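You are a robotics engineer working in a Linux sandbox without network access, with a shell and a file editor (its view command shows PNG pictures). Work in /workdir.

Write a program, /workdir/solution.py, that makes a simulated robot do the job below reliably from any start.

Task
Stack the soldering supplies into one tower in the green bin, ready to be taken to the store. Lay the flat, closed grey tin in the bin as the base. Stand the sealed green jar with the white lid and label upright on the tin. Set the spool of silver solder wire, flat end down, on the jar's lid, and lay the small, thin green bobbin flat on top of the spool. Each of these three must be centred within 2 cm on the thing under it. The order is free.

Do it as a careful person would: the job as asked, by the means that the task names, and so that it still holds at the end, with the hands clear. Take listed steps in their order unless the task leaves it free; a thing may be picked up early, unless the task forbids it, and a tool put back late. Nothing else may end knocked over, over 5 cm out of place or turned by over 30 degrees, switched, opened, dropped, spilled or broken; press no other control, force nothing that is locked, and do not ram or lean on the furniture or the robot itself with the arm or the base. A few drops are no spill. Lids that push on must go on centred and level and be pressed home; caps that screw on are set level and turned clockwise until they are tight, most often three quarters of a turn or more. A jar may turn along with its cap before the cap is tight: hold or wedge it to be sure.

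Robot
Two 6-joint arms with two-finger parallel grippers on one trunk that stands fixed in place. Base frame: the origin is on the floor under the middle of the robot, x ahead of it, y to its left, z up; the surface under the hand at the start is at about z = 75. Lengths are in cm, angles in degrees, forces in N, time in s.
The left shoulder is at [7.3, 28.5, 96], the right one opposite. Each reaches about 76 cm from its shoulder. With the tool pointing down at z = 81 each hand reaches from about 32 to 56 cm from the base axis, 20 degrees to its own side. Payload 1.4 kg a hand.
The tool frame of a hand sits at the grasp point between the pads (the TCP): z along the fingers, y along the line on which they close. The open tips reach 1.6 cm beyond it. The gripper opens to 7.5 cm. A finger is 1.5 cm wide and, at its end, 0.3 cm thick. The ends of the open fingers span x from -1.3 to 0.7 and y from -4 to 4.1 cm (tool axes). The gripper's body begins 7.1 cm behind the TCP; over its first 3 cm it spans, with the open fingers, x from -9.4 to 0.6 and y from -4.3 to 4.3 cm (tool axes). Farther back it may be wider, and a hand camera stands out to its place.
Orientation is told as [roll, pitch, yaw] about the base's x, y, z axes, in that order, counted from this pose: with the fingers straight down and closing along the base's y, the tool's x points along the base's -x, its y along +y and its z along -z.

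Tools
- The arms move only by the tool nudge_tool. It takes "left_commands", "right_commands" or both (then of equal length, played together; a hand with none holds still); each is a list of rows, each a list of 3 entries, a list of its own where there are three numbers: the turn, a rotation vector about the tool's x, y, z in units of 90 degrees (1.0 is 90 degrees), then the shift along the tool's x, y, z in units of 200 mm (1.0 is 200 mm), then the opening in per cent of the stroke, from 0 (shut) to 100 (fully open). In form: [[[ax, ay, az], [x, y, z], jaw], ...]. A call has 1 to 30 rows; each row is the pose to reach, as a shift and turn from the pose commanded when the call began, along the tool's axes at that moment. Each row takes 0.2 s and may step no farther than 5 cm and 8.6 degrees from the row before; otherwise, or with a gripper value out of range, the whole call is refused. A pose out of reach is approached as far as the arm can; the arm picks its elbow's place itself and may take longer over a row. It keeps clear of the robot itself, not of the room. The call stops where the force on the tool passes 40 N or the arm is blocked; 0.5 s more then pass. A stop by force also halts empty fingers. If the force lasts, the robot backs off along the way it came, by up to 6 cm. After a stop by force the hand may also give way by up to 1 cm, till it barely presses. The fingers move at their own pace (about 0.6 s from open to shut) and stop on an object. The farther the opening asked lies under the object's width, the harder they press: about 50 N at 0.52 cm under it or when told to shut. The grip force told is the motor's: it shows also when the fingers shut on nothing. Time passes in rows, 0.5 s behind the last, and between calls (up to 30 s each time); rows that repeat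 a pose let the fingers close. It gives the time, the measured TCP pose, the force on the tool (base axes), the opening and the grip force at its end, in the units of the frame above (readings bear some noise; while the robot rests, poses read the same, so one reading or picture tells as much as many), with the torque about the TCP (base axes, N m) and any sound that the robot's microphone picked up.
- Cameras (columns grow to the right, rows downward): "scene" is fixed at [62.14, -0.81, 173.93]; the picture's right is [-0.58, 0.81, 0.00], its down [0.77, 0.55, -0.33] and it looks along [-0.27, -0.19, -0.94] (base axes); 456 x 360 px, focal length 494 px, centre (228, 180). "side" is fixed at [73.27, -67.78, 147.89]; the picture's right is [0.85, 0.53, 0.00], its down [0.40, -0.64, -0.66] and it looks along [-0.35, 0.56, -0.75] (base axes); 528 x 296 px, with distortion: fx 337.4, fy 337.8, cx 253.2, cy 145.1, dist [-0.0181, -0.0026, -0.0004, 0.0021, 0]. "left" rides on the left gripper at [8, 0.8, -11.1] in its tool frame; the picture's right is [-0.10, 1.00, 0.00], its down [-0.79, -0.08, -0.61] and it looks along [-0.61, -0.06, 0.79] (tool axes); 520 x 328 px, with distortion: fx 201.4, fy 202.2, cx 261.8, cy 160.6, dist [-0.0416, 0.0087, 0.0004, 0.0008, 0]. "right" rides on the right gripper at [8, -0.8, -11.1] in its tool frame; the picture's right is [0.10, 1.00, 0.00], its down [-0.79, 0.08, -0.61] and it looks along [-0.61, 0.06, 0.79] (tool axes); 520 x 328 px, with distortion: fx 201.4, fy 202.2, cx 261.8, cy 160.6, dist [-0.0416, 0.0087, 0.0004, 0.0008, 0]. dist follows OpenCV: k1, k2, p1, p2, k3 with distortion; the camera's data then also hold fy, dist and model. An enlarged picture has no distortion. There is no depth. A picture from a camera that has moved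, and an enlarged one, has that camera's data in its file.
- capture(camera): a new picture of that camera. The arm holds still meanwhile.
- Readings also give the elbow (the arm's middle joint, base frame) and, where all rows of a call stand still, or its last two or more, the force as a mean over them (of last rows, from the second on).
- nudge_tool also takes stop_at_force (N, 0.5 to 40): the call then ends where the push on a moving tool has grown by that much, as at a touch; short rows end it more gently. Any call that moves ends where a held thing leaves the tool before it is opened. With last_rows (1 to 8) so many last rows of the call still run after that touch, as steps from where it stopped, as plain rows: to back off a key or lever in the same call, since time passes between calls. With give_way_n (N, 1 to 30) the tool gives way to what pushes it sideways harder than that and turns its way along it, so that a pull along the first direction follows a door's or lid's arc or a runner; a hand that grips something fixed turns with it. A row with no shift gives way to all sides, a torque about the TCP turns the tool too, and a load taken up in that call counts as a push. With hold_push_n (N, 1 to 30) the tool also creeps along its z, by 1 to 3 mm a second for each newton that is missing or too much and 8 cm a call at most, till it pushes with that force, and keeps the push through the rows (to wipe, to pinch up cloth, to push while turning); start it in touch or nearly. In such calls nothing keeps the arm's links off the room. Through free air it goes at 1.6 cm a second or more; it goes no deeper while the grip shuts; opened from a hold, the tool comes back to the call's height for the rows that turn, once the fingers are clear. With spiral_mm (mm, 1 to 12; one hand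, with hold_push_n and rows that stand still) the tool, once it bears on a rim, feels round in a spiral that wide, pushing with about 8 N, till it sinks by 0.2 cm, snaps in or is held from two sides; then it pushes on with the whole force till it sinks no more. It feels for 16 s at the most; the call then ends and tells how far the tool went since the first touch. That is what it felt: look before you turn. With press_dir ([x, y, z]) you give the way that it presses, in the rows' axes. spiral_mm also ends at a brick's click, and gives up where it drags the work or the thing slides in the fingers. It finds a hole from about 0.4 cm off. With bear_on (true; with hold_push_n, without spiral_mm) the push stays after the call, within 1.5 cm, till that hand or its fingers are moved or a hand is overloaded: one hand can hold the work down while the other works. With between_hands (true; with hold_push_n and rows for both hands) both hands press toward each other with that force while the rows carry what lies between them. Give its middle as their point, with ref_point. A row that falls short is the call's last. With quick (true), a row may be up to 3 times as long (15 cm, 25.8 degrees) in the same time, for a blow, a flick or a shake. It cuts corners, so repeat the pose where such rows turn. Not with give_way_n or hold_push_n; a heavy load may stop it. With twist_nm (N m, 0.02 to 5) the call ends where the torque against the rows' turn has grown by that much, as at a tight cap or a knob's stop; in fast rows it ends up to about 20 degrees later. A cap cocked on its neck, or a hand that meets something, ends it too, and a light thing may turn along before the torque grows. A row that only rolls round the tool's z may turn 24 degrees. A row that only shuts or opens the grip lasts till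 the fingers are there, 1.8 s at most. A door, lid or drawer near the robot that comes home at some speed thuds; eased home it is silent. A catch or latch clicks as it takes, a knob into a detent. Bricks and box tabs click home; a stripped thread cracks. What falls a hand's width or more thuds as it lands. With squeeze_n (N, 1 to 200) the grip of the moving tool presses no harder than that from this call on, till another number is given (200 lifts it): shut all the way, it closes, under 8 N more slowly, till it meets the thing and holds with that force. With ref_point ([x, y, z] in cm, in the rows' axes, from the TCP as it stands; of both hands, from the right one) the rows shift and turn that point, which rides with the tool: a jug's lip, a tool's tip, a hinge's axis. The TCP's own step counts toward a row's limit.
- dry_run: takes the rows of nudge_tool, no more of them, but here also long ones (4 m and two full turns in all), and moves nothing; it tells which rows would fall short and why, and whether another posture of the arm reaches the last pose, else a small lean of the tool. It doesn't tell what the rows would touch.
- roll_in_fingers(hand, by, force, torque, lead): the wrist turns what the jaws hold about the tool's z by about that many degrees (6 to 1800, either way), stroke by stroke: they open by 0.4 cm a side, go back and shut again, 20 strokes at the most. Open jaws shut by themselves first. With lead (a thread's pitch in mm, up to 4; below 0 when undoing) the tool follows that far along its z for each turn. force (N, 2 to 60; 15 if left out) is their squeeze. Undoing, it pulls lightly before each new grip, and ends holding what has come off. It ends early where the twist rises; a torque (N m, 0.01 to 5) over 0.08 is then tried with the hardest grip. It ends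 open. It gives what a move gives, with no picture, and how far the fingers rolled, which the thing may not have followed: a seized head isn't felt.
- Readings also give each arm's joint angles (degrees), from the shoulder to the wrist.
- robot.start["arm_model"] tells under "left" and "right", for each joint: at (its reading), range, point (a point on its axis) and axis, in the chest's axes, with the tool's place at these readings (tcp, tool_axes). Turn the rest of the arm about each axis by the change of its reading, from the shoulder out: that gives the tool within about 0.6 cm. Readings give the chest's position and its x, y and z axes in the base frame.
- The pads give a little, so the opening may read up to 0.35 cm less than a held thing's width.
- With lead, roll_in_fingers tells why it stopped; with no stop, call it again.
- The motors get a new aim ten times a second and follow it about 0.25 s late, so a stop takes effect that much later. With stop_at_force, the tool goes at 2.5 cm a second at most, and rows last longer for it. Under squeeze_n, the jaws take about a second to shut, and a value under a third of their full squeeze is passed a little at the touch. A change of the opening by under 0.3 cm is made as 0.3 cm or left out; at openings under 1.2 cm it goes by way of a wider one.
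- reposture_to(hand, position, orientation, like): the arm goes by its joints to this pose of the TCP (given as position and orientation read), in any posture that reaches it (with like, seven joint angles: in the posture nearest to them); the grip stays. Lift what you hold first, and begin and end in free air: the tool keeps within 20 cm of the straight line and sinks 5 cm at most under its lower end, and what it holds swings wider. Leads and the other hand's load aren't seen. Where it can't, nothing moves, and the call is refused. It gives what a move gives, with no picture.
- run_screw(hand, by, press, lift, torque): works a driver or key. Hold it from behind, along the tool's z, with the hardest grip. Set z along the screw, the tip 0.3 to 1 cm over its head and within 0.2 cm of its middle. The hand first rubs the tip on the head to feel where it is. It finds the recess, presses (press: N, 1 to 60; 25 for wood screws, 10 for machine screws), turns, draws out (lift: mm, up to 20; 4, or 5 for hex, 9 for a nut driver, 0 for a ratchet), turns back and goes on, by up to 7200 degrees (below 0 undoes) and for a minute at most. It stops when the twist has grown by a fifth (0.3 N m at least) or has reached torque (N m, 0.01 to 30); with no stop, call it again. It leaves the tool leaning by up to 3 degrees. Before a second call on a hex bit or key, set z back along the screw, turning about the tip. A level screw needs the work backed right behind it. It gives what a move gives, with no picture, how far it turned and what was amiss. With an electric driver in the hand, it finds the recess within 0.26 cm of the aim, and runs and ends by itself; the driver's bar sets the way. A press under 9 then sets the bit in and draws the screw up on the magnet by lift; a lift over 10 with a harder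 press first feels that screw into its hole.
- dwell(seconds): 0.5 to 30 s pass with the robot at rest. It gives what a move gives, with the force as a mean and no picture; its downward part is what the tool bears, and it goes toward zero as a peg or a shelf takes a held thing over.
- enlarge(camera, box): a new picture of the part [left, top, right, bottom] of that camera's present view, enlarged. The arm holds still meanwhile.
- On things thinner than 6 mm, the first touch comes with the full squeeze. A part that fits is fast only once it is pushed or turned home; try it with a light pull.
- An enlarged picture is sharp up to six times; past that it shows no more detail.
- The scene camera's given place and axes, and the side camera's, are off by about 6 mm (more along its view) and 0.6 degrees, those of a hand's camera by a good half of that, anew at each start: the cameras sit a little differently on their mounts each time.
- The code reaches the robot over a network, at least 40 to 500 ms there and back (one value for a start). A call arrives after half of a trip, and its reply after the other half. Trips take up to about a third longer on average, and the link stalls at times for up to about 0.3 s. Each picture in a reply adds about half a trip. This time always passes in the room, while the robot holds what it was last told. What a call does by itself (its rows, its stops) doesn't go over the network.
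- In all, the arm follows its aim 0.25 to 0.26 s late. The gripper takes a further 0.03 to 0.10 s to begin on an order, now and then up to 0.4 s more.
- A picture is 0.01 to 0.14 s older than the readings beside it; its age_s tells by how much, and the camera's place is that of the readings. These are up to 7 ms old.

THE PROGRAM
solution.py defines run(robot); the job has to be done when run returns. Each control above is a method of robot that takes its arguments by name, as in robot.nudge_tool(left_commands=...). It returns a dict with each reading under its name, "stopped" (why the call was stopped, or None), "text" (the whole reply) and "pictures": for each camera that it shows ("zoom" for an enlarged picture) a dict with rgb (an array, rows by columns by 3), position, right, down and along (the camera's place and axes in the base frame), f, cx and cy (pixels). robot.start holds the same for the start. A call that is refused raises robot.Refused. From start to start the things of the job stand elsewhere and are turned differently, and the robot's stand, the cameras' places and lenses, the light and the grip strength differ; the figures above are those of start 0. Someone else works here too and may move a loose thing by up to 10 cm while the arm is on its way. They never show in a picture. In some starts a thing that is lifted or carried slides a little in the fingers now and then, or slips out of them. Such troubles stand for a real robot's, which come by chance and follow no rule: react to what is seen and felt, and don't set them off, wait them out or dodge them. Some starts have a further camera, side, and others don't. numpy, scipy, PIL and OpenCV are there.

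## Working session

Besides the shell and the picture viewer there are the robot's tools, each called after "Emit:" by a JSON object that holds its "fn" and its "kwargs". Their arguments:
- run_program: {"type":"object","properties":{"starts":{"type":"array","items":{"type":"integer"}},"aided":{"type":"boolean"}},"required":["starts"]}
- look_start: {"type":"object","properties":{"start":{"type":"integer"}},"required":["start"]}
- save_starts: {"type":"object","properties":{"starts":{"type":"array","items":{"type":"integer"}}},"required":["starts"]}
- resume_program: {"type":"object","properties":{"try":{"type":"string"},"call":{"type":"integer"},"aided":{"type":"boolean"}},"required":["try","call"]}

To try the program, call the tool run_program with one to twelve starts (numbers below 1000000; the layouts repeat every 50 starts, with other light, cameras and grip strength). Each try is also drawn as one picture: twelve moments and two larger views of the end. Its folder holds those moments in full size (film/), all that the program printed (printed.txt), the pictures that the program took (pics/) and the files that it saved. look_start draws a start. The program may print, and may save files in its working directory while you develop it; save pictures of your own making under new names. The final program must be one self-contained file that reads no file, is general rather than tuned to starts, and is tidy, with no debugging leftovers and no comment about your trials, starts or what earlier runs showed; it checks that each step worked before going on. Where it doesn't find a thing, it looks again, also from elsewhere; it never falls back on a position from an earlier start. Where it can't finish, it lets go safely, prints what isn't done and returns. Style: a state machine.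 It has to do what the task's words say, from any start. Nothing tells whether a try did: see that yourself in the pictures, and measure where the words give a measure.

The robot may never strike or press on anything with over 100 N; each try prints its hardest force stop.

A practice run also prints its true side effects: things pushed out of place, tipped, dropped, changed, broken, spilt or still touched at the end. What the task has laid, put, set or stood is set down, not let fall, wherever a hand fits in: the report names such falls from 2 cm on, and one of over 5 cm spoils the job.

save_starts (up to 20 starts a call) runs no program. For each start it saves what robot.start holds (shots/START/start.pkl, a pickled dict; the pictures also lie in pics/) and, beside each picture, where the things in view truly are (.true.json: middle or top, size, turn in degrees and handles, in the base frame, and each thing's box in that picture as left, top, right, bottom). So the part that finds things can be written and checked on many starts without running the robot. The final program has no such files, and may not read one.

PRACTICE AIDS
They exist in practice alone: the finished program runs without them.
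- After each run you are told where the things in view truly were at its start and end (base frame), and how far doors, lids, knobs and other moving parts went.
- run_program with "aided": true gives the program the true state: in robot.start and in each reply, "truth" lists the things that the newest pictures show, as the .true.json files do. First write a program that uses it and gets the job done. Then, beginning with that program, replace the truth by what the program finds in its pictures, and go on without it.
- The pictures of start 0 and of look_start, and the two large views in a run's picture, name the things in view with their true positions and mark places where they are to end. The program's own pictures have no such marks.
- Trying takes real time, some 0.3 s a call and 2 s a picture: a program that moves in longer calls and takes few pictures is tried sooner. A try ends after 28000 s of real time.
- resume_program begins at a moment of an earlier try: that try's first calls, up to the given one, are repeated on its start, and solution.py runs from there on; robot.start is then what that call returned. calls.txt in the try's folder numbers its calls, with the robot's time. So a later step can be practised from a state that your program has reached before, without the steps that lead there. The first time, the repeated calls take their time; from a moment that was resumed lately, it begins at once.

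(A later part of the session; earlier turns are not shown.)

```bash
cd /workdir && cat src/b_shapes.py
```

```text
# ---------------------------------------------------------------------------
# Shapes of the things (each in its own frame, origin in the middle of its foot)
# ---------------------------------------------------------------------------


class Box:
    def __init__(self, low, high):
        self.middle = (np.array(low, float) + high) / 2
        self.half = (np.array(high, float) - low) / 2

    def distance(self, points):
        d = np.abs(points - self.middle) - self.half
        x, y, z = d[..., 0], d[..., 1], d[..., 2]
        outside = np.sqrt(np.maximum(x, 0) ** 2 + np.maximum(y, 0) ** 2 + np.maximum(z, 0) ** 2)
        return outside + np.minimum(np.maximum(np.maximum(x, y), z), 0)

    def hides(self, eye, points):
        way = points - eye + 1e-9
        a = (self.middle - self.half + 0.04 - eye) / way
        b = (self.middle + self.half - 0.04 - eye) / way
        enter, leave = np.minimum(a, b).max(1), np.maximum(a, b).min(1)
        return np.maximum(enter, 0) < np.minimum(leave, 1)


class Cylinder:
    def __init__(self, radius, low, high):
        self.radius, self.low, self.high = radius, low, high

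    def distance(self, points):
        r = np.hypot(points[..., 0], points[..., 1]) - self.radius
        z = np.maximum(self.low - points[..., 2], points[..., 2] - self.high)
        return np.hypot(np.maximum(r, 0), np.maximum(z, 0)) + np.minimum(np.maximum(r, z), 0)

    def hides(self, eye, points):
        way = points - eye + 1e-9
        a, b = (way[:, :2] ** 2).sum(1), way[:, :2] @ eye[:2]
        root = np.sqrt(np.maximum(b * b - a * (eye[:2] @ eye[:2] - (self.radius - 0.04) ** 2), 0))
        ends = (np.array([[self.low + 0.04], [self.high - 0.04]]) - eye[2]) / way[:, 2]
        enter = np.maximum((-b - root) / a, ends.min(0))
        leave = np.minimum((-b + root) / a, ends.max(0))
        return np.maximum(enter, 0) < np.minimum(leave, 1)


class Placed:
    """A solid at a pose."""

    def __init__(self, solid, pose):
        self.solid, self.pose = solid, pose

    def distance(self, points):
        return self.solid.distance(local(self.pose, points))

    def hides(self, eye, points):
        return self.solid.hides(local(self.pose, eye), local(self.pose, points))


# What the picture shows on the inner side of an edge.
GREEN, GREENER, ORANGE, BRIGHTER, DARKER, ANY = range(6)


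def edge_rows(points, along, outward, kind):
    """Edge samples as rows of [point, direction of the edge, way to its outer side, kind]."""
    columns = np.broadcast_arrays(points, along, np.asarray(outward, float))
    return np.column_stack([*columns, np.full(len(points), kind)])


def edges_at(pose, edges):
    turn = pose[:3, :3].T
    return np.column_stack([carry(pose, edges[:, :3]), edges[:, 3:6] @ turn, edges[:, 6:9] @ turn, edges[:, 9]])


def line(a, b, outward, kind, count):
    a, b = np.array(a, float), np.array(b, float)
    part = (np.arange(count)[:, None] + 0.8) / (count + 0.6)
    return edge_rows(a + part * (b - a), unit(b - a), outward, kind)


def circle(radius, z, kind, count, outward=None, x=0.0):
    yaws = np.arange(count) * 360.0 / count
    spokes = heading(yaws)
    outward = spokes if outward is None else outward
    return edge_rows(radius * spokes + [x, 0, z], heading(yaws + 90), outward, kind)


def rectangle(half_x, half_y, z, kind, spacing, spread=1.0, rise=0.0, x=0.0):
    sides = []
    for s in (-1, 1):
        sides.append(line([x + s * half_x, -half_y, z], [x + s * half_x, half_y, z],
                          [s * spread, 0, rise], kind, round(2 * half_y / spacing)))
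        sides.append(line([x - half_x, s * half_y, z], [x + half_x, s * half_y, z],
                          [0, s * spread, rise], kind, round(2 * half_x / spacing)))
    return np.vstack(sides)


def flanks(eye, radius, low, high, kind, count):
    """The two lines at which an upright cylinder turns out of sight."""
    bearing = np.degrees(np.arctan2(eye[1], eye[0]))
    aside = np.degrees(np.arccos(min(1.0, radius / np.hypot(eye[0], eye[1]))))
    spokes = heading(np.array([bearing - aside, bearing + aside]))
    return np.vstack([line(radius * s + low * UP, radius * s + high * UP, s, kind, count) for s in spokes])


def end_rim(eye, radius, z, end, kind):
    """The rim of a cylinder's lower or upper end (-1, 1), less the part where both that end and the side show."""
    rim = circle(radius, z, kind, 40, end * UP)
    return rim[~(facing(rim, eye) & facing(circle(radius, z, kind, 40), eye))]


def facing(edges, eye):
    return dot(eye - edges[:, :3], edges[:, 6:9]) > 0


def rings(*rows):
    """Points round the circles of each (radius, z)."""
    return np.vstack([radius * heading(np.arange(0.0, 360, 60 / radius)) + z * UP for radius, z in rows])


def drum(radius, height):
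    """Small spheres round both rims of a cylinder."""
    ring = (radius - 0.35) * heading(np.arange(0.0, 360, 36))
    return np.vstack([np.column_stack([ring + z * UP, np.full(10, 0.45)]) for z in (0.45, height - 0.45)])


class Shape:
    """Sizes: `width` between the jaws, `radius` over all, `period` of the looks in yaw."""

    anchor = 0.0  # how far along x the middle of its plainest mark lies
    search = (0.25, 3, 8)  # cell (cm), cells tried round a rough find, step in yaw
    tip = 0.0  # height of the fingertips over its foot when it is gripped
    weight = 0.3  # N
    round = False  # whether it can be gripped at any yaw
    twin = None  # the same thing toppled, or stood up again

    @property
    def widths(self):
        return [self.width]

    def edge_on(self, eye):
        """Whether its top is seen at so low an angle that glare hides its colours."""
        return eye[2] - self.height < 0.33 * np.hypot(eye[0], eye[1])

    def turn_to(self, pose, other):
        """The least turn in yaw that makes it look at one pose as it does at the other."""
        return wrap(yaw_of(other) - yaw_of(pose), self.period) if self.period else 0.0


class Tin(Shape):
    name, height, width, radius, period, anchor = "tin", 1.4, 5.5, 5.7, 360, 2.6
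    solids = [Box([-5, -2.75, 0.28], [5, 2.75, 1.12]), Box([-4.72, -2.47, 0], [4.72, 2.47, 1.4])]
    spheres = grid([-4.4, -2.2, 0, 2.2, 4.4], [-2.15, 0, 2.15], [0.7], [0.7])
    outline = np.vstack([circle(1.3, 1.4, ORANGE, 28, x=2.6),
                         rectangle(2.25, 1.5, 1.4, BRIGHTER, 0.6, x=-2.2),
                         rectangle(4.72, 2.47, 1.4, ANY, 0.7),
                         rectangle(5.0, 2.75, 1.12, ANY, 0.9)])
    profile = np.vstack([rectangle(5 - inset, 2.75 - inset, z, ANY, 0.7)
                         for inset, z in ((0.28, 0), (0, 0.28), (0, 1.12), (0.28, 1.4))]
                        + [circle(1.3, 1.4, ANY, 12, x=2.6)])

    def edges(self, eye):
        return self.profile if self.edge_on(eye) else self.outline

    def pattern(self, x, y):
        """How the top looks from above: (feature, where it shows, how little it may count)."""
        dot = np.hypot(x - 2.6, y)
        top = (abs(x) < 4.7) & (abs(y) < 2.4)
        return [("orange", dot < 1.1, 0.0), ("pale", top & (dot > 1.7) & (dot < 2.6), -0.6),
                ("busy", (abs(x + 2.2) < 2.0) & (abs(y) < 1.2), 0.5), ("pale", top & (x < 0), 0.3)]


class Jar(Shape):
    name, height, width, radius, period, tip, weight = "jar", 6.3, 6.2, 3.1, 0, 1.7, 5.4
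    round = True
    spheres = drum(3.1, 6.3)
    solids = [Cylinder(3.1, 0.2, 4.0), Cylinder(2.6, 0, 6.3)]
    outline = np.vstack([circle(2.6, 6.3, BRIGHTER, 48), circle(2.6, 4.8, BRIGHTER, 36, -UP),
                         circle(3.1, 0.75, GREEN, 24, UP), circle(2.92, 0.0, GREEN, 36, -UP)])
    skin = [("near green", rings((1.4, 0), (2.6, 0), (3.1, 0.4)), -0.5), ("busy", rings((2.6, 4.7)), 0.4),
            ("marked", rings((3.1, 1.6), (3.1, 2.6), (3.1, 3.6)), 0.2), ("pale", rings((2.6, 5.6), (1.8, 6.3)), -0.5)]

    def edges(self, eye):
        return np.vstack([self.outline, flanks(eye, 3.1, 0.3, 3.9, ANY, 8), flanks(eye, 2.6, 4.8, 6.3, ANY, 3)])

    def edges_lying(self, eye):
        edges = self.edges(eye)
        return np.vstack([edges[edges[:, 2] > 0], end_rim(eye, 3.0, 0.08, -1, GREEN), circle(2.6, 4.5, GREEN, 24, UP)])

    def pattern(self, x, y):
        r = np.hypot(x, y)
        return [("white", r < 2.3, -1.0), ("smooth", r < 1.7, 0.0), ("marked", (r > 2.7) & (r < 3.7), 0.3)]


class Reel(Shape):
    """A green disc with a white label in its middle."""

    period, round = 180, True

    def pattern(self, x, y):
        r = np.hypot(x, y)
        off_label = np.maximum(abs(x) - self.label[0], abs(y) - self.label[1])
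        return [("green", (r < self.radius - 0.1) & (off_label > 0.2), -0.5), ("not green", off_label < -0.1, -0.2),
                ("not green", abs(r - self.radius - 0.5) < 0.25, 0.6)]


class Spool(Reel):
    name, height, width, radius, label, tip, weight = "spool", 4.0, 5.8, 2.93, (1.8, 1.0), 1.2, 2.7
    spheres = drum(2.93, 4.0)
    solids = [Cylinder(2.93, 0, 0.26), Cylinder(2.63, 0, 4.0), Cylinder(2.93, 3.74, 4.0)]
    side = np.vstack([circle(2.93, 3.74, GREEN, 48, -UP), circle(2.63, 0.26, GREEN, 30, UP),
                      circle(2.93, 0.0, GREEN, 36, -UP)])
    top = np.vstack([circle(2.93, 4.0, GREEN, 48), rectangle(1.8, 1.0, 4.0, GREEN, 0.45, -1.0)])
    skin = [("near green", rings((1.5, 0), (2.6, 0), (2.93, 0.13)), 0.1), ("near green", rings((0.5, 0)), 0.3),
            ("near green", rings((2.6, 4), (2.93, 3.87)), 0.1), ("pale", rings((0.5, 4)), 0.3),
            ("not green", rings((2.63, 1), (2.63, 2), (2.63, 3)), 0.0)]

    def edges(self, eye):
        top = circle(2.93, 4.0, ANY, 30) if self.edge_on(eye) else far_rim_only(self.top, eye, 4.0, 2.9)
        return np.vstack([top, self.side, flanks(eye, 2.63, 0.26, 3.74, ANY, 6)])

    def edges_lying(self, eye):
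        return np.vstack([flanks(eye, 2.63, 0.26, 3.74, ANY, 6)]
                         + [end_rim(eye, 2.93, 2 + 2 * end, end, GREEN) for end in (-1, 1)]
                         + [circle(2.93 if end * (eye[2] - 2) > 2 else 2.63, 2 + 1.74 * end, GREEN, 30, -end * UP)
                            for end in (-1, 1)])


class Bobbin(Reel):
    name, height, width, radius, label = "bobbin", 0.9, 4.3, 2.15, (1.2, 0.9)
    spheres = drum(2.15, 0.9)
    solids = [Cylinder(2.15, 0, 0.9)]
    side = circle(2.15, 0.0, GREEN, 48, -UP)
    top = np.vstack([circle(2.15, 0.9, GREEN, 48), rectangle(1.2, 0.9, 0.9, GREEN, 0.35, -1.0)])

    def edges(self, eye):
        top = circle(2.15, 0.9, ANY, 30) if self.edge_on(eye) else far_rim_only(self.top, eye, 0.9, 2.1)
        return np.vstack([top, self.side])


def far_rim_only(edges, eye, z, radius):
    """Leaves out the near part of a top rim, where green meets green."""
    on_rim = (abs(edges[:, 2] - z) < 0.01) & (np.hypot(edges[:, 0], edges[:, 1]) > radius)
    return edges[~(on_rim & facing(edges, eye))]


class Toppled(Shape):
    """A round thing on its side, with its top toward x."""

    period = 360

    def __init__(self, twin):
        self.twin, twin.twin = twin, self
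        self.name, self.width, self.weight = f"toppled {twin.name}", twin.width, twin.weight
        self.height, self.radius, self.tip = 2 * twin.radius, np.hypot(twin.radius, twin.height / 2), twin.radius - 1.6
        self.lie = frame(-UP, [0, 1, 0], [1, 0, 0], [-twin.height / 2, 0, twin.radius])  # the twin's frame in this one
        self.solids = [Placed(solid, self.lie) for solid in twin.solids]
        self.spheres = np.column_stack([carry(self.lie, twin.spheres[:, :3]), twin.spheres[:, 3]])

    @property
    def widths(self):
        return [self.width, self.twin.height]

    def edges(self, eye):
        return edges_at(self.lie, self.twin.edges_lying(local(self.lie, eye)))


class Bin(Shape):
    name, height, width, radius, period = "bin", 6.0, 0.8, 12.7, 180
    floor, inner, search, tip = 0.4, np.array([9.6, 7.1]), (0.5, 10, 5), 3.9
    spheres = grid(np.linspace(-9, 9, 8), np.linspace(-6.9, 6.9, 7), [1.0], [1.0])
    solids = [Box([-10, -7.5, 0], [-9.6, 7.5, 6]), Box([9.6, -7.5, 0], [10, 7.5, 6]),
              Box([-10, -7.5, 0], [10, -7.1, 6]), Box([-10, 7.1, 0], [10, 7.5, 6]),
              Box([-10, -7.9, 5.3], [10, -7.1, 5.8]), Box([-10, 7.1, 5.3], [10, 7.9, 5.8])]
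    rim = np.vstack([line([s * 10, -7.5, 6], [s * 10, 7.5, 6], [s, 0, 0], GREENER, 22) for s in (-1, 1)]
                    + [line([-10, s * 7.9, 5.8], [10, s * 7.9, 5.8], [0, s, 0], GREENER, 28) for s in (-1, 1)])
    outline = np.vstack([rectangle(10, 7.5, 0, GREENER, 0.9, 0.0, -1.0), rectangle(9.6, 7.1, 6, ANY, 1.2)])

    def edges(self, eye):
        rim = self.rim.copy()
        behind_wall = (rim[:, 2] < 6) & (eye[2] - 6 < 0.5 * abs(eye[1] - rim[:, 1]))
        rim[behind_wall, 1:3] *= [7.5 / 7.9, 6 / 5.8]
        return np.vstack([rim[~facing(rim, eye)], self.outline])

    def pattern(self, x, y):
        out = np.maximum(abs(x) - 10, abs(y) - 7.9)
        return [("green", (out < -0.2) & (out > -1.2), -1.0), ("green", out < 0, 0.3),
                ("not green", (out > 0.2) & (out < 1.0), 0.35)]


class Tray(Shape):
    """The black tray of transformers, which is only to be kept clear of."""

    name, height, radius, period, search = "tray", 2.5, 16.2, 180, (0.8, 8, 6)
    solids = [Box([-13.4, -9, 0], [13.4, 9, 2.5]), Box([-8, -4, 0], [8, 4, 5.0])]
    outline = rectangle(13.2, 9.0, 2.5, DARKER, 1.2)

    def edges(self, eye):
        return self.outline

    def pattern(self, x, y):
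        out = np.maximum(abs(x) - 13.2, abs(y) - 9)
        return [("dark", (out < -0.4) & (out > -3), -1.0), ("pale", (out > 0.4) & (out < 1.6), 0.1),
                ("yellow", (abs(x) < 6) & (abs(y) < 3), 0.05)]


class Fingers(Shape):
    """The open fingers as their own camera sees them, in the tool's frame."""

    solids = []
    backs = np.array([[0.62, 4.15, 0.3], [0.62, 4.28, -0.4], [0.62, 4.52, -1.5], [0.62, 4.9, -2.42],
                      [0.62, 5.38, -3.46], [0.62, 5.77, -4.4]])
    pads = np.array([[-0.62, 3.75, 1.39], [-1.69, 3.75, 0.33], [-2.4, 3.75, -0.36], [-3.62, 3.75, -1.9]])
    ends = np.array([[0.55, 3.75, 1.6], [-0.45, 3.75, 1.55]])

    def edges(self, eye):
        return np.vstack([line(a * [1, side, 1], b * [1, side, 1], [0, side * outward, 0], DARKER, 6)
                          for chain, outward in ((self.backs, 1), (self.pads, -1), (self.ends, -1))
                          for a, b in zip(chain, chain[1:]) for side in (-1, 1)])


TIN, JAR, SPOOL, BOBBIN, BIN, TRAY, FINGERS = Tin(), Jar(), Spool(), Bobbin(), Bin(), Tray(), Fingers()
TOWER, TOPPLED = [TIN, JAR, SPOOL, BOBBIN], [Toppled(JAR), Toppled(SPOOL)]
LOOSE = TOWER + TOPPLED
```

```bash
cd /workdir && cat src/c_vision.py
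```

```text
# ---------------------------------------------------------------------------
# Vision
# ---------------------------------------------------------------------------


class Body:
    """A shape at a pose, as it is known or as a picture shows it."""

    def __init__(self, shape, pose, doubt=1.0):
        self.shape, self.pose = shape, pose
        self.doubt = doubt  # how far off its place may be
        self.shown = 0.0  # share of its edges that nothing else hides
        self.match = 0.0  # share of those that the picture confirms
        self.closeness = 0.0  # the same, judged more strictly
        self.weight, self.pull = np.zeros((6, 6)), np.zeros(6)  # what these tell of a small motion of it

    @property
    def place(self):
        return self.pose[:3, 3]

    @property
    def middle(self):
        return self.place + self.pose[:3, 2] * self.shape.height / 2

    @property
    def confirmed(self):
        return self.match > 0.55 and self.shown * self.match > 0.17

    def hides(self, eye, points):
        eye, points = local(self.pose, eye), local(self.pose, points)
        hidden = np.zeros(len(points), bool)
        for solid in self.shape.solids:
            hidden |= solid.hides(eye, points)
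        return hidden

    def covers(self, eye, points):
        """Whether the body shows at the same places of a picture as the points, before or behind them."""
        return self.hides(eye, eye + 3 * (points - eye))


class Stencil:
    """How a shape's top looks from straight above, as kernels for each yaw."""

    def __init__(self, shape):
        self.cell, self.roam, yaw_step = shape.search
        self.reach = int((shape.radius + shape.anchor + 1.0) / self.cell)
        self.yaws = np.arange(0.0, max(shape.period, 1), yaw_step)
        span = np.arange(-self.reach, self.reach + 1) * self.cell
        offsets = grid(span, span, [0]).reshape(len(span), len(span), 3)
        rim = shape.edges(np.array([0.1, 0.0, 500.0]))
        rim = rim[rim[:, 2] > shape.height - 0.3]
        areas, lines = [], np.zeros((3, len(self.yaws), len(span), len(span)), np.float32)
        for k, turn in enumerate(upright([0, 0, 0], self.yaws)[:, :3, :3]):
            x, y, _ = np.moveaxis(offsets @ turn, -1, 0)
            self.names, wheres, self.leasts = zip(*shape.pattern(x + shape.anchor, y))
            areas.append([where / where.sum() for where in wheres])
            cells = ((rim[:, :3] - [shape.anchor, 0, 0]) @ turn.T / self.cell + self.reach).round().astype(int)
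            tx, ty, _ = turn @ rim[:, 3:6].T
            for kernel, values in zip(lines[:, k], (ty * ty - tx * tx, -2 * tx * ty, 1.0)):
                np.add.at(kernel, (cells[:, 0], cells[:, 1]), values / len(rim))
        self.areas, self.lines = np.array(areas, np.float32).swapaxes(0, 1), lines

    @staticmethod
    @functools.cache
    def of(shape):
        return Stencil(shape)

    def score(self, total, features, grain, known):
        agree = total(grain[0], self.lines[0]) + total(grain[1], self.lines[1])
        score = 0.15 + 0.85 * ramp(agree / np.maximum(total(known, self.lines[2]), 0.6), 0, 0.9)
        for feature, area, least in zip(features, self.areas, self.leasts):
            share = total(feature, area) / np.maximum(total(known, area), 0.5)
            score = score * np.maximum(least + (1 - least) * share, 0)
        return score


class View:
    """One picture with its camera and its colour features."""

    def __init__(self, picture, tint=None):
        self.pose = frame(*(np.asarray(picture[k], float) for k in ("right", "down", "along", "position")))
        self.pose[:3, :3] = Rotation.from_matrix(self.pose[:3, :3]).as_matrix()
        self.focal = np.array([picture["f"], picture.get("fy", picture["f"])])
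        self.centre = np.array([picture["cx"], picture["cy"]]) - 0.5
        self.lens = picture.get("dist", np.zeros(5))
        rgb = cv2.GaussianBlur(np.asarray(picture["rgb"], np.float32), (0, 0), 0.6)
        self.size = np.array(rgb.shape[1::-1])
        neutral = rgb[::3, ::3].reshape(-1, 3)
        neutral = np.vstack([neutral[neutral.min(1) > 0.65 * neutral.max(1)], [[160, 160, 160]]])
        level = max(np.percentile(neutral.mean(1), 80), 110.0)
        if tint is None:
            tint = np.median(neutral[neutral.mean(1) > 0.75 * min(level, 200)], axis=0)
        self.tint = tint / tint.mean()
        self.rgb = (rgb / (self.tint * level)).astype(np.float32)
        self.clear = np.ones(rgb.shape[:2], np.float32)
        self.burnt = cv2.erode(ramp(rgb.min(2), 243, 251), np.ones((3, 3)))  # where white on white cannot show
        self.features = self.colour_features()

    def colour_features(self):
        r, g, b = cv2.split(self.rgb)
        grey = (r + g + b) / 3
        green = ramp((g - np.maximum(r, 0.5 * (r + b))) / (g + 0.1), 0.1, 0.26) * ramp(g - b, -0.01, 0.02)
        orange = ramp((r - b) / (r + 0.05), 0.3, 0.5) * ramp((r - g) / (r + 0.05), 0.08, 0.18) * ramp(r, 0.35, 0.5)
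        plain = 1 - ramp(np.ptp(self.rgb, axis=2) / (grey + 0.1), 0.22, 0.4)
        slope = np.hypot(cv2.Sobel(grey, -1, 1, 0), cv2.Sobel(grey, -1, 0, 1)) / (8 * (grey + 0.2))
        busy = ramp(cv2.GaussianBlur(slope, (0, 0), 1.0), 0.012, 0.035)
        pale = plain * ramp(grey, 0.25, 0.42)
        return {"green": green, "not green": 1 - green, "near green": cv2.dilate(ramp(green, 0, 0.6), np.ones((3, 3))),
                "orange": orange, "pale": pale, "grey": grey,
                "white": plain * ramp(grey, 0.55, 0.8), "busy": busy, "smooth": 1 - busy,
                "marked": np.maximum(busy * pale, green), "dark": (1 - green) * (1 - ramp(grey, 0.3, 0.5)),
                "yellow": ramp((np.minimum(r, g) - b) / (r + 0.1), 0.25, 0.45) * (1 - green)}

    @property
    def eye(self):
        return self.pose[:3, 3]

    def project(self, points):
        p = local(self.pose, points)
        depth = np.maximum(p[..., 2], 0.45 * np.hypot(p[..., 0], p[..., 1]) + 1e-6)
        x, y = p[..., 0] / depth, p[..., 1] / depth
        k1, k2, p1, p2, k3 = self.lens
        r = x * x + y * y
        gain = 1 + r * (k1 + r * (k2 + r * k3))
        bent = [x * gain + 2 * p1 * x * y + p2 * (r + 2 * x * x), y * gain + p1 * (r + 2 * y * y) + 2 * p2 * x * y]
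        return np.stack(bent, -1) * self.focal + self.centre

    def sample(self, image, pixels, border=cv2.BORDER_CONSTANT):
        table = pixels.astype(np.float32).reshape(len(pixels), -1, 2)
        values = cv2.remap(image, table, None, cv2.INTER_LINEAR, borderMode=border)
        return values.reshape(pixels.shape[:-1] + image.shape[2:])

    def sees(self, points):
        pixels = self.project(points)
        inside = ((pixels > 3) & (pixels < self.size - 4)).all(-1)
        return inside & (self.sample(self.clear, pixels) > 0.99)

    def scale_at(self, point):
        """Pixels per cm."""
        return self.focal[0] / max(local(self.pose, point)[2], 5.0)

    def blank(self, hull, margin, mask=None):
        """Marks the picture of something convex as telling nothing."""
        mask = self.clear if mask is None else mask
        outline = cv2.convexHull(self.project(hull).round().astype(np.int32))
        cv2.fillConvexPoly(mask, outline, 0)
        cv2.polylines(mask, [outline], True, 0, 2 * margin + 1)

    # -- searching ------------------------------------------------------------

    def top_view(self, points, names):
        """The named features, the grain of the edges and what is known at all, at points of a level plane."""
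        pixels = self.project(points)
        known = cv2.erode(self.sample(self.clear, pixels), np.ones((3, 3)))
        grey = self.sample(self.features["grey"], pixels, cv2.BORDER_REPLICATE)
        grey = cv2.GaussianBlur(np.log(grey + 0.2), (0, 0), 0.7)
        dx, dy = cv2.Sobel(grey, -1, 0, 1), cv2.Sobel(grey, -1, 1, 0)
        power = dx * dx + dy * dy + 0.08 ** 2
        grain = [known * (dx * dx - dy * dy) / power, known * 2 * dx * dy / power]
        return [known * self.sample(self.features[name], pixels) for name in names], grain, known

    def candidates(self, shape, foot_z, low, high, count):
        """Likely (score, pose) of a shape that stands at a height between two corners, the best first."""
        stencil = Stencil.of(shape)
        cell, reach, roam = stencil.cell, stencil.reach, stencil.roam
        border = reach + roam
        rim = border * cell + shape.anchor
        xs, ys = (np.arange(a - rim, b + rim + cell, cell) for a, b in zip(low, high))
        points = grid(xs, ys, [foot_z + shape.height]).reshape(len(xs), len(ys), 3)
        images = self.top_view(points, stencil.names)

        def any_yaw(image, kernels):
            return cv2.filter2D(image, -1, kernels.mean(0))[border:-border, border:-border]

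        def each_yaw(image, kernels):
            patch = image[i:i + 2 * border + 1, j:j + 2 * border + 1]
            windows = np.lib.stride_tricks.sliding_window_view(patch, kernels.shape[1:])
            return np.tensordot(windows, kernels, ((2, 3), (1, 2)))

        rough = stencil.score(any_yaw, *images).astype(np.float32)
        least = max(0.01, 0.25 * rough.max())
        found = []
        for _ in range(2 * count):
            i, j = np.unravel_index(rough.argmax(), rough.shape)
            if rough[i, j] < least:
                break
            cv2.circle(rough, (int(j), int(i)), roam + 3, 0, -1)
            fine = stencil.score(each_yaw, *images)
            for _ in range(2 if shape is BIN else 1):
                a, b, k = np.unravel_index(fine.argmax(), fine.shape)
                yaw = stencil.yaws[k]
                origin = points[i + reach + a, j + reach + b] - shape.anchor * heading(yaw) - shape.height * UP
                found.append((fine[a, b, k], upright(origin, yaw)))
                fine[:, :, abs(wrap(stencil.yaws - yaw, 180)) < 40] = 0
        found.sort(key=lambda item: -item[0])
        return [item for item in found[:count] if item[0] > max(0.04, 0.4 * found[0][0])]

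    def unexplained(self, bodies):
        """The parts of the picture that show neither the robot nor any of these bodies."""
        free = self.clear.copy()
        for body in bodies:
            outline = carry(body.pose, body.shape.edges(local(body.pose, self.eye))[:, :3])
            self.blank(outline, int(0.6 * self.scale_at(body.middle)), free)
        return free

    def green_patches(self, free, z, low, high):
        """Middles, at a height and between two corners, of the patches of green that are of a thing's size."""
        xs, ys = (np.arange(a, b, 0.2) for a, b in zip(low, high))
        pixels = self.project(grid(xs, ys, [z]).reshape(len(xs), -1, 3))
        green = self.sample(self.features["green"] * free, pixels) > 0.4
        _, labels, boxes, _ = cv2.connectedComponentsWithStats(cv2.dilate(green.astype(np.uint8), np.ones((15, 15))))
        return [np.array([xs[i + tall // 2], ys[j + wide // 2], z]) for label, (j, i, wide, tall, _) in enumerate(boxes)
                if 20 < green[labels == label].sum() < 3000]

    def skin_match(self, shape, pose, free, shifts):
        """How well the colours on a toppled shape and round it fit (0 to 1), at each of these shifts from a pose."""
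        body = Body(shape, pose)
        edges = self.visible_edges(body, [])[::2]
        outward = unit(np.cross(edges[:, 3:6], edges[:, :3] - self.eye))
        halo = np.vstack([edges[:, :3] + way * outward for way in (-0.5, 0.5)])
        parts = [("not green", halo[~body.covers(self.eye, halo)], -1.0)]
        for name, points, least in shape.twin.skin:
            points = carry(pose @ shape.lie, points)
            parts.append((name, points[~body.hides(self.eye, points)], least))
        score = np.ones(len(shifts))
        for name, points, least in (part for part in parts if len(part[1])):
            pixels = self.project(points + shifts[:, None])
            known = self.sample(free, pixels)
            fit = least + (1 - least) * self.sample(self.features[name], pixels)
            score *= np.maximum((known * fit + 0.7 * (1 - known)).mean(1), 0)
        return score

    def toppled_candidates(self, shape, low, high, others):
        """Likely (score, pose) of a toppled shape, tried at all yaws round each patch of green that is unexplained."""
        free, shifts, found = self.unexplained(others), grid(*[np.arange(-3.6, 3.7, 0.4)] * 2, [0]), []
        for middle in self.green_patches(free, BENCH_Z + shape.height / 2, low, high):
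            poses = upright(middle - shape.height / 2 * UP, np.arange(0, 360, 10))
            scores = np.array([self.skin_match(shape, pose, free, shifts) for pose in poses])
            best = scores.max(1)
            peaks = best * (best >= np.maximum(np.roll(best, 1), np.roll(best, -1)))
            found += [(best[k], shifted(poses[k], shifts[scores[k].argmax()]))
                      for k in np.argsort(-peaks)[:3] if peaks[k] > max(0.12, 0.6 * best.max())]
        return found

    def colour_match(self, body, others):
        """How well the colours on a body fit its pattern (0 to about 1)."""
        shape = body.shape
        if shape in TOPPLED:
            free = self.unexplained(other for other in others if other.shape is not shape)
            return 1.5 * self.skin_match(shape, body.pose, free, np.zeros((1, 3)))[0]
        span = np.arange(-shape.radius - 1, shape.radius + 1, 0.8 * shape.search[0])
        points = grid(span, span, [shape.height])
        score = 1.0
        for name, where, least in shape.pattern(points[:, 0], points[:, 1]):
            spots = carry(body.pose, points[where])
            spots = spots[self.sees(spots)]
            if least <= 0:
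                share = self.sample(self.features[name], self.project(spots)).mean() if len(spots) else 0.7
                score *= max(least + (1 - least) * share, 0)
        return score

    # -- fitting --------------------------------------------------------------

    def visible_edges(self, body, others):
        edges = edges_at(body.pose, body.shape.edges(local(body.pose, self.eye)))
        edges = edges[~body.hides(self.eye, edges[:, :3])]
        seen = self.sees(edges[:, :3]) if len(edges) else np.zeros(0, bool)
        for other in others:
            if other.shape is not body.shape:
                seen &= ~other.hides(self.eye, edges[:, :3])
        body.shown = seen.sum() / max(len(seen), 1)
        return edges[seen]

    def find_edges(self, edges, gate):
        """Looks across each edge: (offset in pixels, trust, pixels per cm of shift along each base axis)."""
        points, kind = edges[:, :3], edges[:, 9:10]
        pixels = self.project(points)
        slopes = np.stack([self.project(points + 0.01 * axis) - pixels for axis in np.eye(3)], -1) / 0.01
        along = unit(np.einsum("nij,nj->ni", slopes, edges[:, 3:6]))
        across = along[:, ::-1] * [1, -1]
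        across *= np.where(np.einsum("ni,nij,nj->n", across, slopes, edges[:, 6:9]) < 0, -1, 1)[:, None]
        half = int(min(2.5 * gate, 40)) + 5
        steps = np.arange(-half, half + 1)
        track = pixels[:, None] + steps[:, None] * across[:, None]

        def profile(image):
            return sum(self.sample(image, track + k * along[:, None], cv2.BORDER_REPLICATE) for k in (-1.2, 0, 1.2)) / 3

        rgb, green, orange = profile(self.rgb), profile(self.features["green"]), profile(self.features["orange"])
        change = (rgb[:, 2:] - rgb[:, :-2]) / (rgb.mean((1, 2), keepdims=True) + 0.2)
        size = np.linalg.norm(change, axis=2)
        before, peak, after = size[:, :-2], size[:, 1:-1], size[:, 2:]
        darkens = change[:, 1:-1].sum(2) < 0
        fitting = np.select(
            [kind == GREEN, kind == GREENER, kind == ORANGE, kind == BRIGHTER, kind == DARKER],
            [green[:, :-4] * (1 - 0.6 * green[:, 4:]), green[:, :-4] * (1 - green[:, 4:]),
             orange[:, :-4] * (1 - 0.9 * orange[:, 4:]), np.where(darkens, 1.0, 0.5) * (1 - green[:, :-4]),
             np.where(darkens, 0.0, 1.0)], 0.7)
        trust = fitting * ramp(peak, 0.015, 0.06) * (0.6 + 0.4 * ramp(peak, 0.06, 0.4))
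        trust *= (peak >= before) & (peak > after) & (self.sample(self.clear, track[:, 2:-2]) > 0.99)
        offset = steps[2:-2] + 0.5 * (after - before) / np.maximum(2 * peak - before - after, 1e-6)
        pick = np.arange(len(points)), (trust * np.exp(-0.5 * (steps[2:-2] / (gate + 0.5)) ** 2)).argmax(1)
        return np.clip(offset[pick], -half, half), trust[pick], np.einsum("ni,nij->nj", across, slopes)

    def rough_turn(self, bodies, pivot, most):
        """The twist about a pivot that brings the camera roughly into line with the bodies' coloured edges."""
        edges = np.vstack([np.zeros((0, 10))] + [self.visible_edges(body, bodies)[::2] for body in bodies])
        turns = grid(*[np.linspace(-most, most, 13)] * 3)
        back = Rotation.from_rotvec(turns, degrees=True).as_matrix()
        score = -2.0 * dot(turns, turns) / most ** 2
        for kind, name in ((GREEN, "green"), (GREENER, "green"), (ORANGE, "orange"), (DARKER, "dark")):
            some = edges[edges[:, 9] == kind]
            if len(some):
                inner, outer = (self.project((some[:, :3] + way * some[:, 6:9] - pivot) @ back + pivot)
                                for way in (-0.7, 0.7))
                step = self.sample(self.features[name], inner) - self.sample(self.features[name], outer)
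                score += (step * self.sample(self.clear, inner) * self.sample(self.clear, outer)).sum(1)
        return np.r_[0, 0, 0, np.radians(turns[score.argmax()])]

    def fit(self, shape, pose, doubt, others=(), slack=0.5, hinge=None):
        """The shape, moved from a pose within a doubt (three cm, three degrees) onto the picture's edges.

        It turns about the given hinge, or else about the middle of its foot.
        """
        body = Body(shape, pose)
        prior = 1 / (np.asarray(doubt) * TWIST_UNITS) ** 2
        moved = np.zeros(6)
        for slack in slack * 0.65 ** np.arange(8):
            edges = self.visible_edges(body, others)
            if len(edges) < 12:
                body.match = 0.0
                break
            scale = self.scale_at(edges[:, :3].mean(0))
            gate = max(slack * scale, 0.9 + 0.04 * scale)
            offset, trust, slope = self.find_edges(edges, gate)
            pivot = body.place if hinge is None else hinge
            slopes = np.hstack([slope, np.cross(edges[:, :3] - pivot, slope)])
            miss = offset
            for widen in (2.0, 1.3, 1.0):
                weighted = slopes.T * trust / (gate + miss ** 2 / (widen ** 2 * gate)) ** 2
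                step = np.linalg.solve(weighted @ slopes + np.diag(prior), weighted @ offset - prior * moved)
                miss = offset - slopes @ step
            moved += step
            body.pose = nudged(step, pivot) @ body.pose
            plain = ramp(trust, 0.05, 0.25)
            hit = plain * (abs(miss) < 1.4 * gate)
            excused = np.isin(edges[:, 9], [BRIGHTER, ANY]) * self.sample(self.burnt, self.project(edges[:, :3]))
            due = np.sum(1 - 0.7 * excused * (1 - hit))
            body.match, body.closeness = hit.sum() / due, np.sum(plain / (1 + (2 * miss / gate) ** 2)) / due
            independent = min(0.5, 25 / len(edges))
            body.weight, body.pull = independent * weighted @ slopes, independent * weighted @ miss
        return body
```

```bash
cd /workdir && cat replay.py rshow.py dev.py src/x_debug.py src/x_exp10.py sm.sh
```

```text
"""replay.py RUN [upto]: feeds logged replies to the current code"""
import sys,os; os.environ["OPENBLAS_NUM_THREADS"]="1"
import glob,pickle
from util import tile,rundir
exec(''.join(open(f).read() for f in sorted(glob.glob('/workdir/src/[a-w]_*.py'))+['/workdir/src/x_debug.py']))
class End(BaseException): pass
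class Fake:
    replay=True
    class Refused(Exception): pass
    def __init__(s,run,upto=9999):
        s.log,s.obs=pickle.load(open(rundir(run)+'/log.pkl','rb'));s.start=s.log[0][2];s.i=0;s.upto=upto
    def __getattr__(s,k):
        def f(**kw):
            s.i+=1
            if s.i>=len(s.log) or s.i>s.upto or s.log[s.i][0]!=k: raise End(s.i,k)
            return s.log[s.i][2]
        return f
def replay(run,upto=9999,quiet=False):
    global _R
    import io,contextlib
    _R=_Rob(Fake(run,upto));j=Job(_R)
    with contextlib.redirect_stdout(io.StringIO() if quiet else sys.stdout):
        try: j.run()
        except End as e: print('END',e)
    return j
if __name__=='__main__': replay(sys.argv[1],*map(int,sys.argv[2:]))
"""rshow.py RUN call...: replays with current code, draws what was fitted"""
import sys,os
exec(open('replay.py').read().replace("if __name__","if 0 and __name__"))
import cv2
def draw(view,rgb,bodies,k=2,text=''):
    im=cv2.resize(rgb[:,:,::-1],None,fx=k,fy=k,interpolation=cv2.INTER_CUBIC)
    m=cv2.resize(view.clear,None,fx=k,fy=k)<0.5; im[m]=im[m]*0.7+np.array([70,0,0])
    for b in bodies:
        e=view.visible_edges(b,bodies)
        if len(e):
            for p in view.project(e[:,:3]): cv2.circle(im,tuple((((p+.5)*k-.5)*16).astype(int)),16,(0,0,255),-1,cv2.LINE_AA,4)
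    return im
ns=list(map(int,sys.argv[2:]));j=replay(sys.argv[1],max(ns),True);log=_R.log
S={s.name:s for s in [*LOOSE,BIN,TRAY]}
ims=[];K=float(os.environ.get('K',1.5 if len(sys.argv)<7 else 1.1))
for n in ns:
    pic=list(log[n][2]['pictures'].values())[0];v=View(pic);B=[]
    for o in _OBS:
        if o[0]==n:
            v.pose=o[1];v.clear=np.unpackbits(o[2])[:v.clear.size].reshape(v.clear.shape).astype(np.float32);B=[Body(S[a],p) for a,p,c in o[3]]
    im=draw(v,pic['rgb'],B,K)
    if 'CROP' in os.environ: x0,y0,x1,y1=(np.array(eval(os.environ['CROP']))*K).astype(int);im=im[y0:y1,x0:x1].copy()
    cv2.putText(im,str(n),(5,22),0,0.7,(255,0,255),2);ims.append(im)
cv2.imwrite('pics/a.png',tile(ims,int(os.environ.get('N',1 if len(ims)==1 else 2 if len(ims)<5 else 3))))
import os; os.environ["OPENBLAS_NUM_THREADS"]="1"
import time
from util import *
np.set_printoptions(precision=2,suppress=True,linewidth=170)
exec(''.join(open(f).read() for f in sorted(glob.glob('/workdir/src/[a-w]_*.py'))))
NAMES={TIN:'desiccant tin',JAR:'cold paste jar',SPOOL:'solder spool',BOBBIN:'solder wick bobbin',BIN:'green pass bin'}
def tposes(T):
    if isinstance(T,list): T={t['name']:t for t in T}
    out={}
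    for s,n in NAMES.items():
        if s is BIN:
            t=T.get(n) or T.get(n+' 901')
            if t: out[s]=upright([*t.get('centre',t.get('top'))[:2],75],t['yaw']+90)
        elif n in T: out[s]=upright([*T[n]['centre'][:2],T[n]['foot_top_z'][0]],T[n]['yaw'])
    return out
def draw(view,rgb,bodies,k=2,text=''):
    im=cv2.resize(rgb[:,:,::-1],None,fx=k,fy=k,interpolation=cv2.INTER_CUBIC)
    m=cv2.resize(view.clear,None,fx=k,fy=k)<0.5; im[m]=im[m]*0.7+np.array([70,0,0])
    for b in bodies:
        e=view.visible_edges(b,bodies)
        if len(e):
            for p in view.project(e[:,:3]): cv2.circle(im,tuple((((p+.5)*k-.5)*16).astype(int)),16,(0,0,255),-1,cv2.LINE_AA,4)
    cv2.putText(im,text,(5,22),0,0.7,(255,0,255),2)
    return im


import pickle, time, traceback
np.set_printoptions(precision=2, suppress=True, linewidth=200)
_NAMES={TIN:'desiccant tin',JAR:'cold paste jar',SPOOL:'solder spool',BOBBIN:'solder wick bobbin',BIN:'green pass bin',JAR.twin:'cold paste jar',SPOOL.twin:'solder spool'}
tilt_of=lambda pose:np.degrees(np.arccos(np.clip(pose[2, 2], -1, 1)))
_N=lambda s:s.name[8:11].upper() if s in TOPPLED else s.name[:3]
class _Rob:
    def __init__(s,r): s.r=r;s.start=r.start;s.Refused=r.Refused;s.n=0;s.log=[('start',{},r.start)];s.last=r.start;s.t=0
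    def __getattr__(s,k):
        def f(**kw):
            s.n+=1;out=getattr(s.r,k)(**kw);s.log.append((k,kw,out));s.last=out;s.t=out.get('t',s.t)
            if k=='nudge_tool' and (out['stopped'] or any(w in out['text'] for w in ('short','reach','command'))): print('   TEXT',out['text'].split('right_elbow')[-1][25:500].replace('\n',' / '))
            return out
        return f
def _wrap(cls,name,post):
    f=getattr(cls,name)
    def g(self,*a,**k):
        out=f(self,*a,**k);post(self,out,*a,**k);return out
    setattr(cls,name,g)
_OBS=[]
def _obs(self,out,view,doubt,pivot,seek=(),extra=()):
    seen,tw=out;T={t['name']:t for t in _R.last.get('truth') or []};o=[]
    for s,b in seen.items():
        if b.shown>0.05:
            t=T.get(_NAMES.get(s));e=''
            if t and s in self.things: e=' e%+.1f,%+.1f'%tuple(self.things[s].place[:2]-t.get('centre',t.get('top'))[:2])
            o.append('%s%s m%.2f s%.1f%s'%(_N(s),'' if b.confirmed else '?',b.match,b.shown,e))
    for b in extra:
        t=T.get(_NAMES.get(b.shape));p=b.pose
        o.append('HELD m%.2f tilt%.0f'%(b.match,tilt_of(p))+(' e%+.1f,%+.1f,%+.1f'%tuple(Body(b.shape,p).middle-t['centre']-[0,0,.15*(b.shape is JAR)])+' tt%s'%t.get('tilt') if t else ''))
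    print('  #%d look'%_R.n,tw[:3].round(1),np.degrees(tw[3:]).round(1),' | '.join(o))
    _OBS.append((_R.n,view.pose.copy(),np.packbits(view.clear>.5),[(b.shape.name,b.pose,b.confirmed) for b in [*seen.values(),*extra]]))
_wrap(Bench,'observe',_obs)
def _fol(self,out,spots,pace,**k):
    g=np.atleast_2d(spots);e=twist_between(tool_pose(g[-1]),self.pose);l=twist_between(self.read,self.aim)
    print('  #%d %s to(%d)'%(_R.n,self.name[0],len(g)),g[-1].round(1),'err',e[:3].round(1),'%.1f'%np.degrees(np.linalg.norm(e[3:])),'lead',l[:3].round(1),np.degrees(l[3:]).round(1))
_wrap(Hand,'follow',_fol);_wrap(Hand,'go_on',_fol)
_wrap(Hand,'bear_down',lambda s,o,p:print('  #%d down'%_R.n,(s.pose[:3,3]-p[:3]).round(2),(spot_of(s.pose)-p)[3:].round(1)))
_wrap(Hand,'set_jaws',lambda s,o,w:print('  #%d jaws %.1f -> %.2f F%s z%.2f'%(_R.n,w,s.opening,_R.last[s.name+'_finger_force'],s.pose[2,3])))
def _st(name):
    def p(self,out):
        x=''
        if name=='survey': x=' front %.1f '%self.bench.furniture.front+' '.join('%s%s'%(_N(s),b.place.round(1)) for s,b in self.things.items())+' mounts '+str([None if h.mount is None else h.mount[:3,3].round(2).tolist() for h in self.hands])
        if name=='choose' and self.move: x=' cost %.1f take %s leave %s'%(self.move.cost,self.move.take.round(0),self.move.leave.round(0))
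        if name in('check','inspect'): x=' '.join(' %s%s'%(_N(s),b.place.round(1)) for s,b in self.things.items() if s in TOWER and (b.place[2]>75.1 or s is getattr(self.move,'shape',0)))
        if name=='check' and self.move.purpose in (Purpose.RAKE,Purpose.DRAG): print('RESULT',self.move.purpose.name,'bank',self.move.take[5],'from',self.move.origin[:2,3].round(1),'planned',(self.move.target-self.move.origin)[:2,3].round(1),'got',(self.things[TIN].pose-self.move.origin)[:2,3].round(1))
        if x or out in (State.CHOOSE,): print('[%s -> %s] t=%.0f cpu=%.0f%s'%(name,out.name,_R.t,time.process_time(),x))
    _wrap(Job,name,p)
for _s in State:
    if _s is not State.FINISH: _st(_s.name.lower())
def run(robot):
    global _R
    _R=_Rob(robot)
    try:
        with open('debug.txt','w',buffering=1) as f,contextlib.redirect_stdout(f): Job(_R).run()
    finally:
        print(''.join(l for l in open('debug.txt') if l[:3].isupper() and l[0]!='[' or l.startswith(('Not','The'))),end='')
        pickle.dump((_R.log,_OBS),open('log.pkl','wb'))
# practice only: lets things fall over the bin, to see what states come of it
MOST_DEAD_ENDS=1
_run=run
def run(robot):
    seed=int(abs(robot.start['left_position'][0])*100);rng=np.random.default_rng(seed)
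    drops=[[TIN,JAR,SPOOL,BOBBIN],[SPOOL,BOBBIN],[BOBBIN,BOBBIN],[JAR,SPOOL]][seed%4]
    plain=Job.carry
    def carry_(j):
        m,h=j.move,j.move.hand
        if m.purpose is Purpose.STACK and m.shape in drops:
            drops.remove(m.shape);back=m.origin[:3,3]-m.target[:3,3]
            off=rng.uniform(2,7.5)*heading(np.degrees(np.arctan2(back[1],back[0]))+rng.uniform(-25,25))
            j.go(h,j.bench.vantage(h,displaced(j.leaving_spot(),off+heading(h.bearing(m.target[:3,3]))),4.5+m.shape.tip))
            h.load=None;h.set_jaws(STROKE);h.set_jaws(0.0);_R.dwell(seconds=1.5)
            T=[t for t in _R.capture(camera='scene').get('truth') or [] if t['name'] in _NAMES.values()]
            print('DROPPED',_R.n,m.shape.name,off[:2].round(1),' '.join('%s%s t%s'%(t['name'].split()[-1],t['centre'],t.get('tilt')) for t in T if t['centre'][2]>75.5 or 1))
            raise Trouble('dropped')
        return plain(j)
    Job.carry=carry_
    _run(robot)
#!/bin/sh
# summary of runs: sm.sh 011 [start]
for d in runs/$1_start${2:-*}; do echo "== $d"; grep -vE "^  #|^\[(check|inspect)" $d/debug.txt | sed -E 's/ +/ /g; s/\. / /g; s/\.\]/]/g; s/\[choose -> APPROACH\] //; s/ cpu=[0-9]+//; s/ hand,//; s/set it on the tower/STACK/; s/put it down at a better place/RELAY/; s/push it to where it can be gripped/RAKE/; s/slide it along the bench/SLIDE/' | awk '/(STACK|RELAY|RAKE|SLIDE)$/{printf "%s ",$0;next}{print}' | cut -c1-${W:-210}; done
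```

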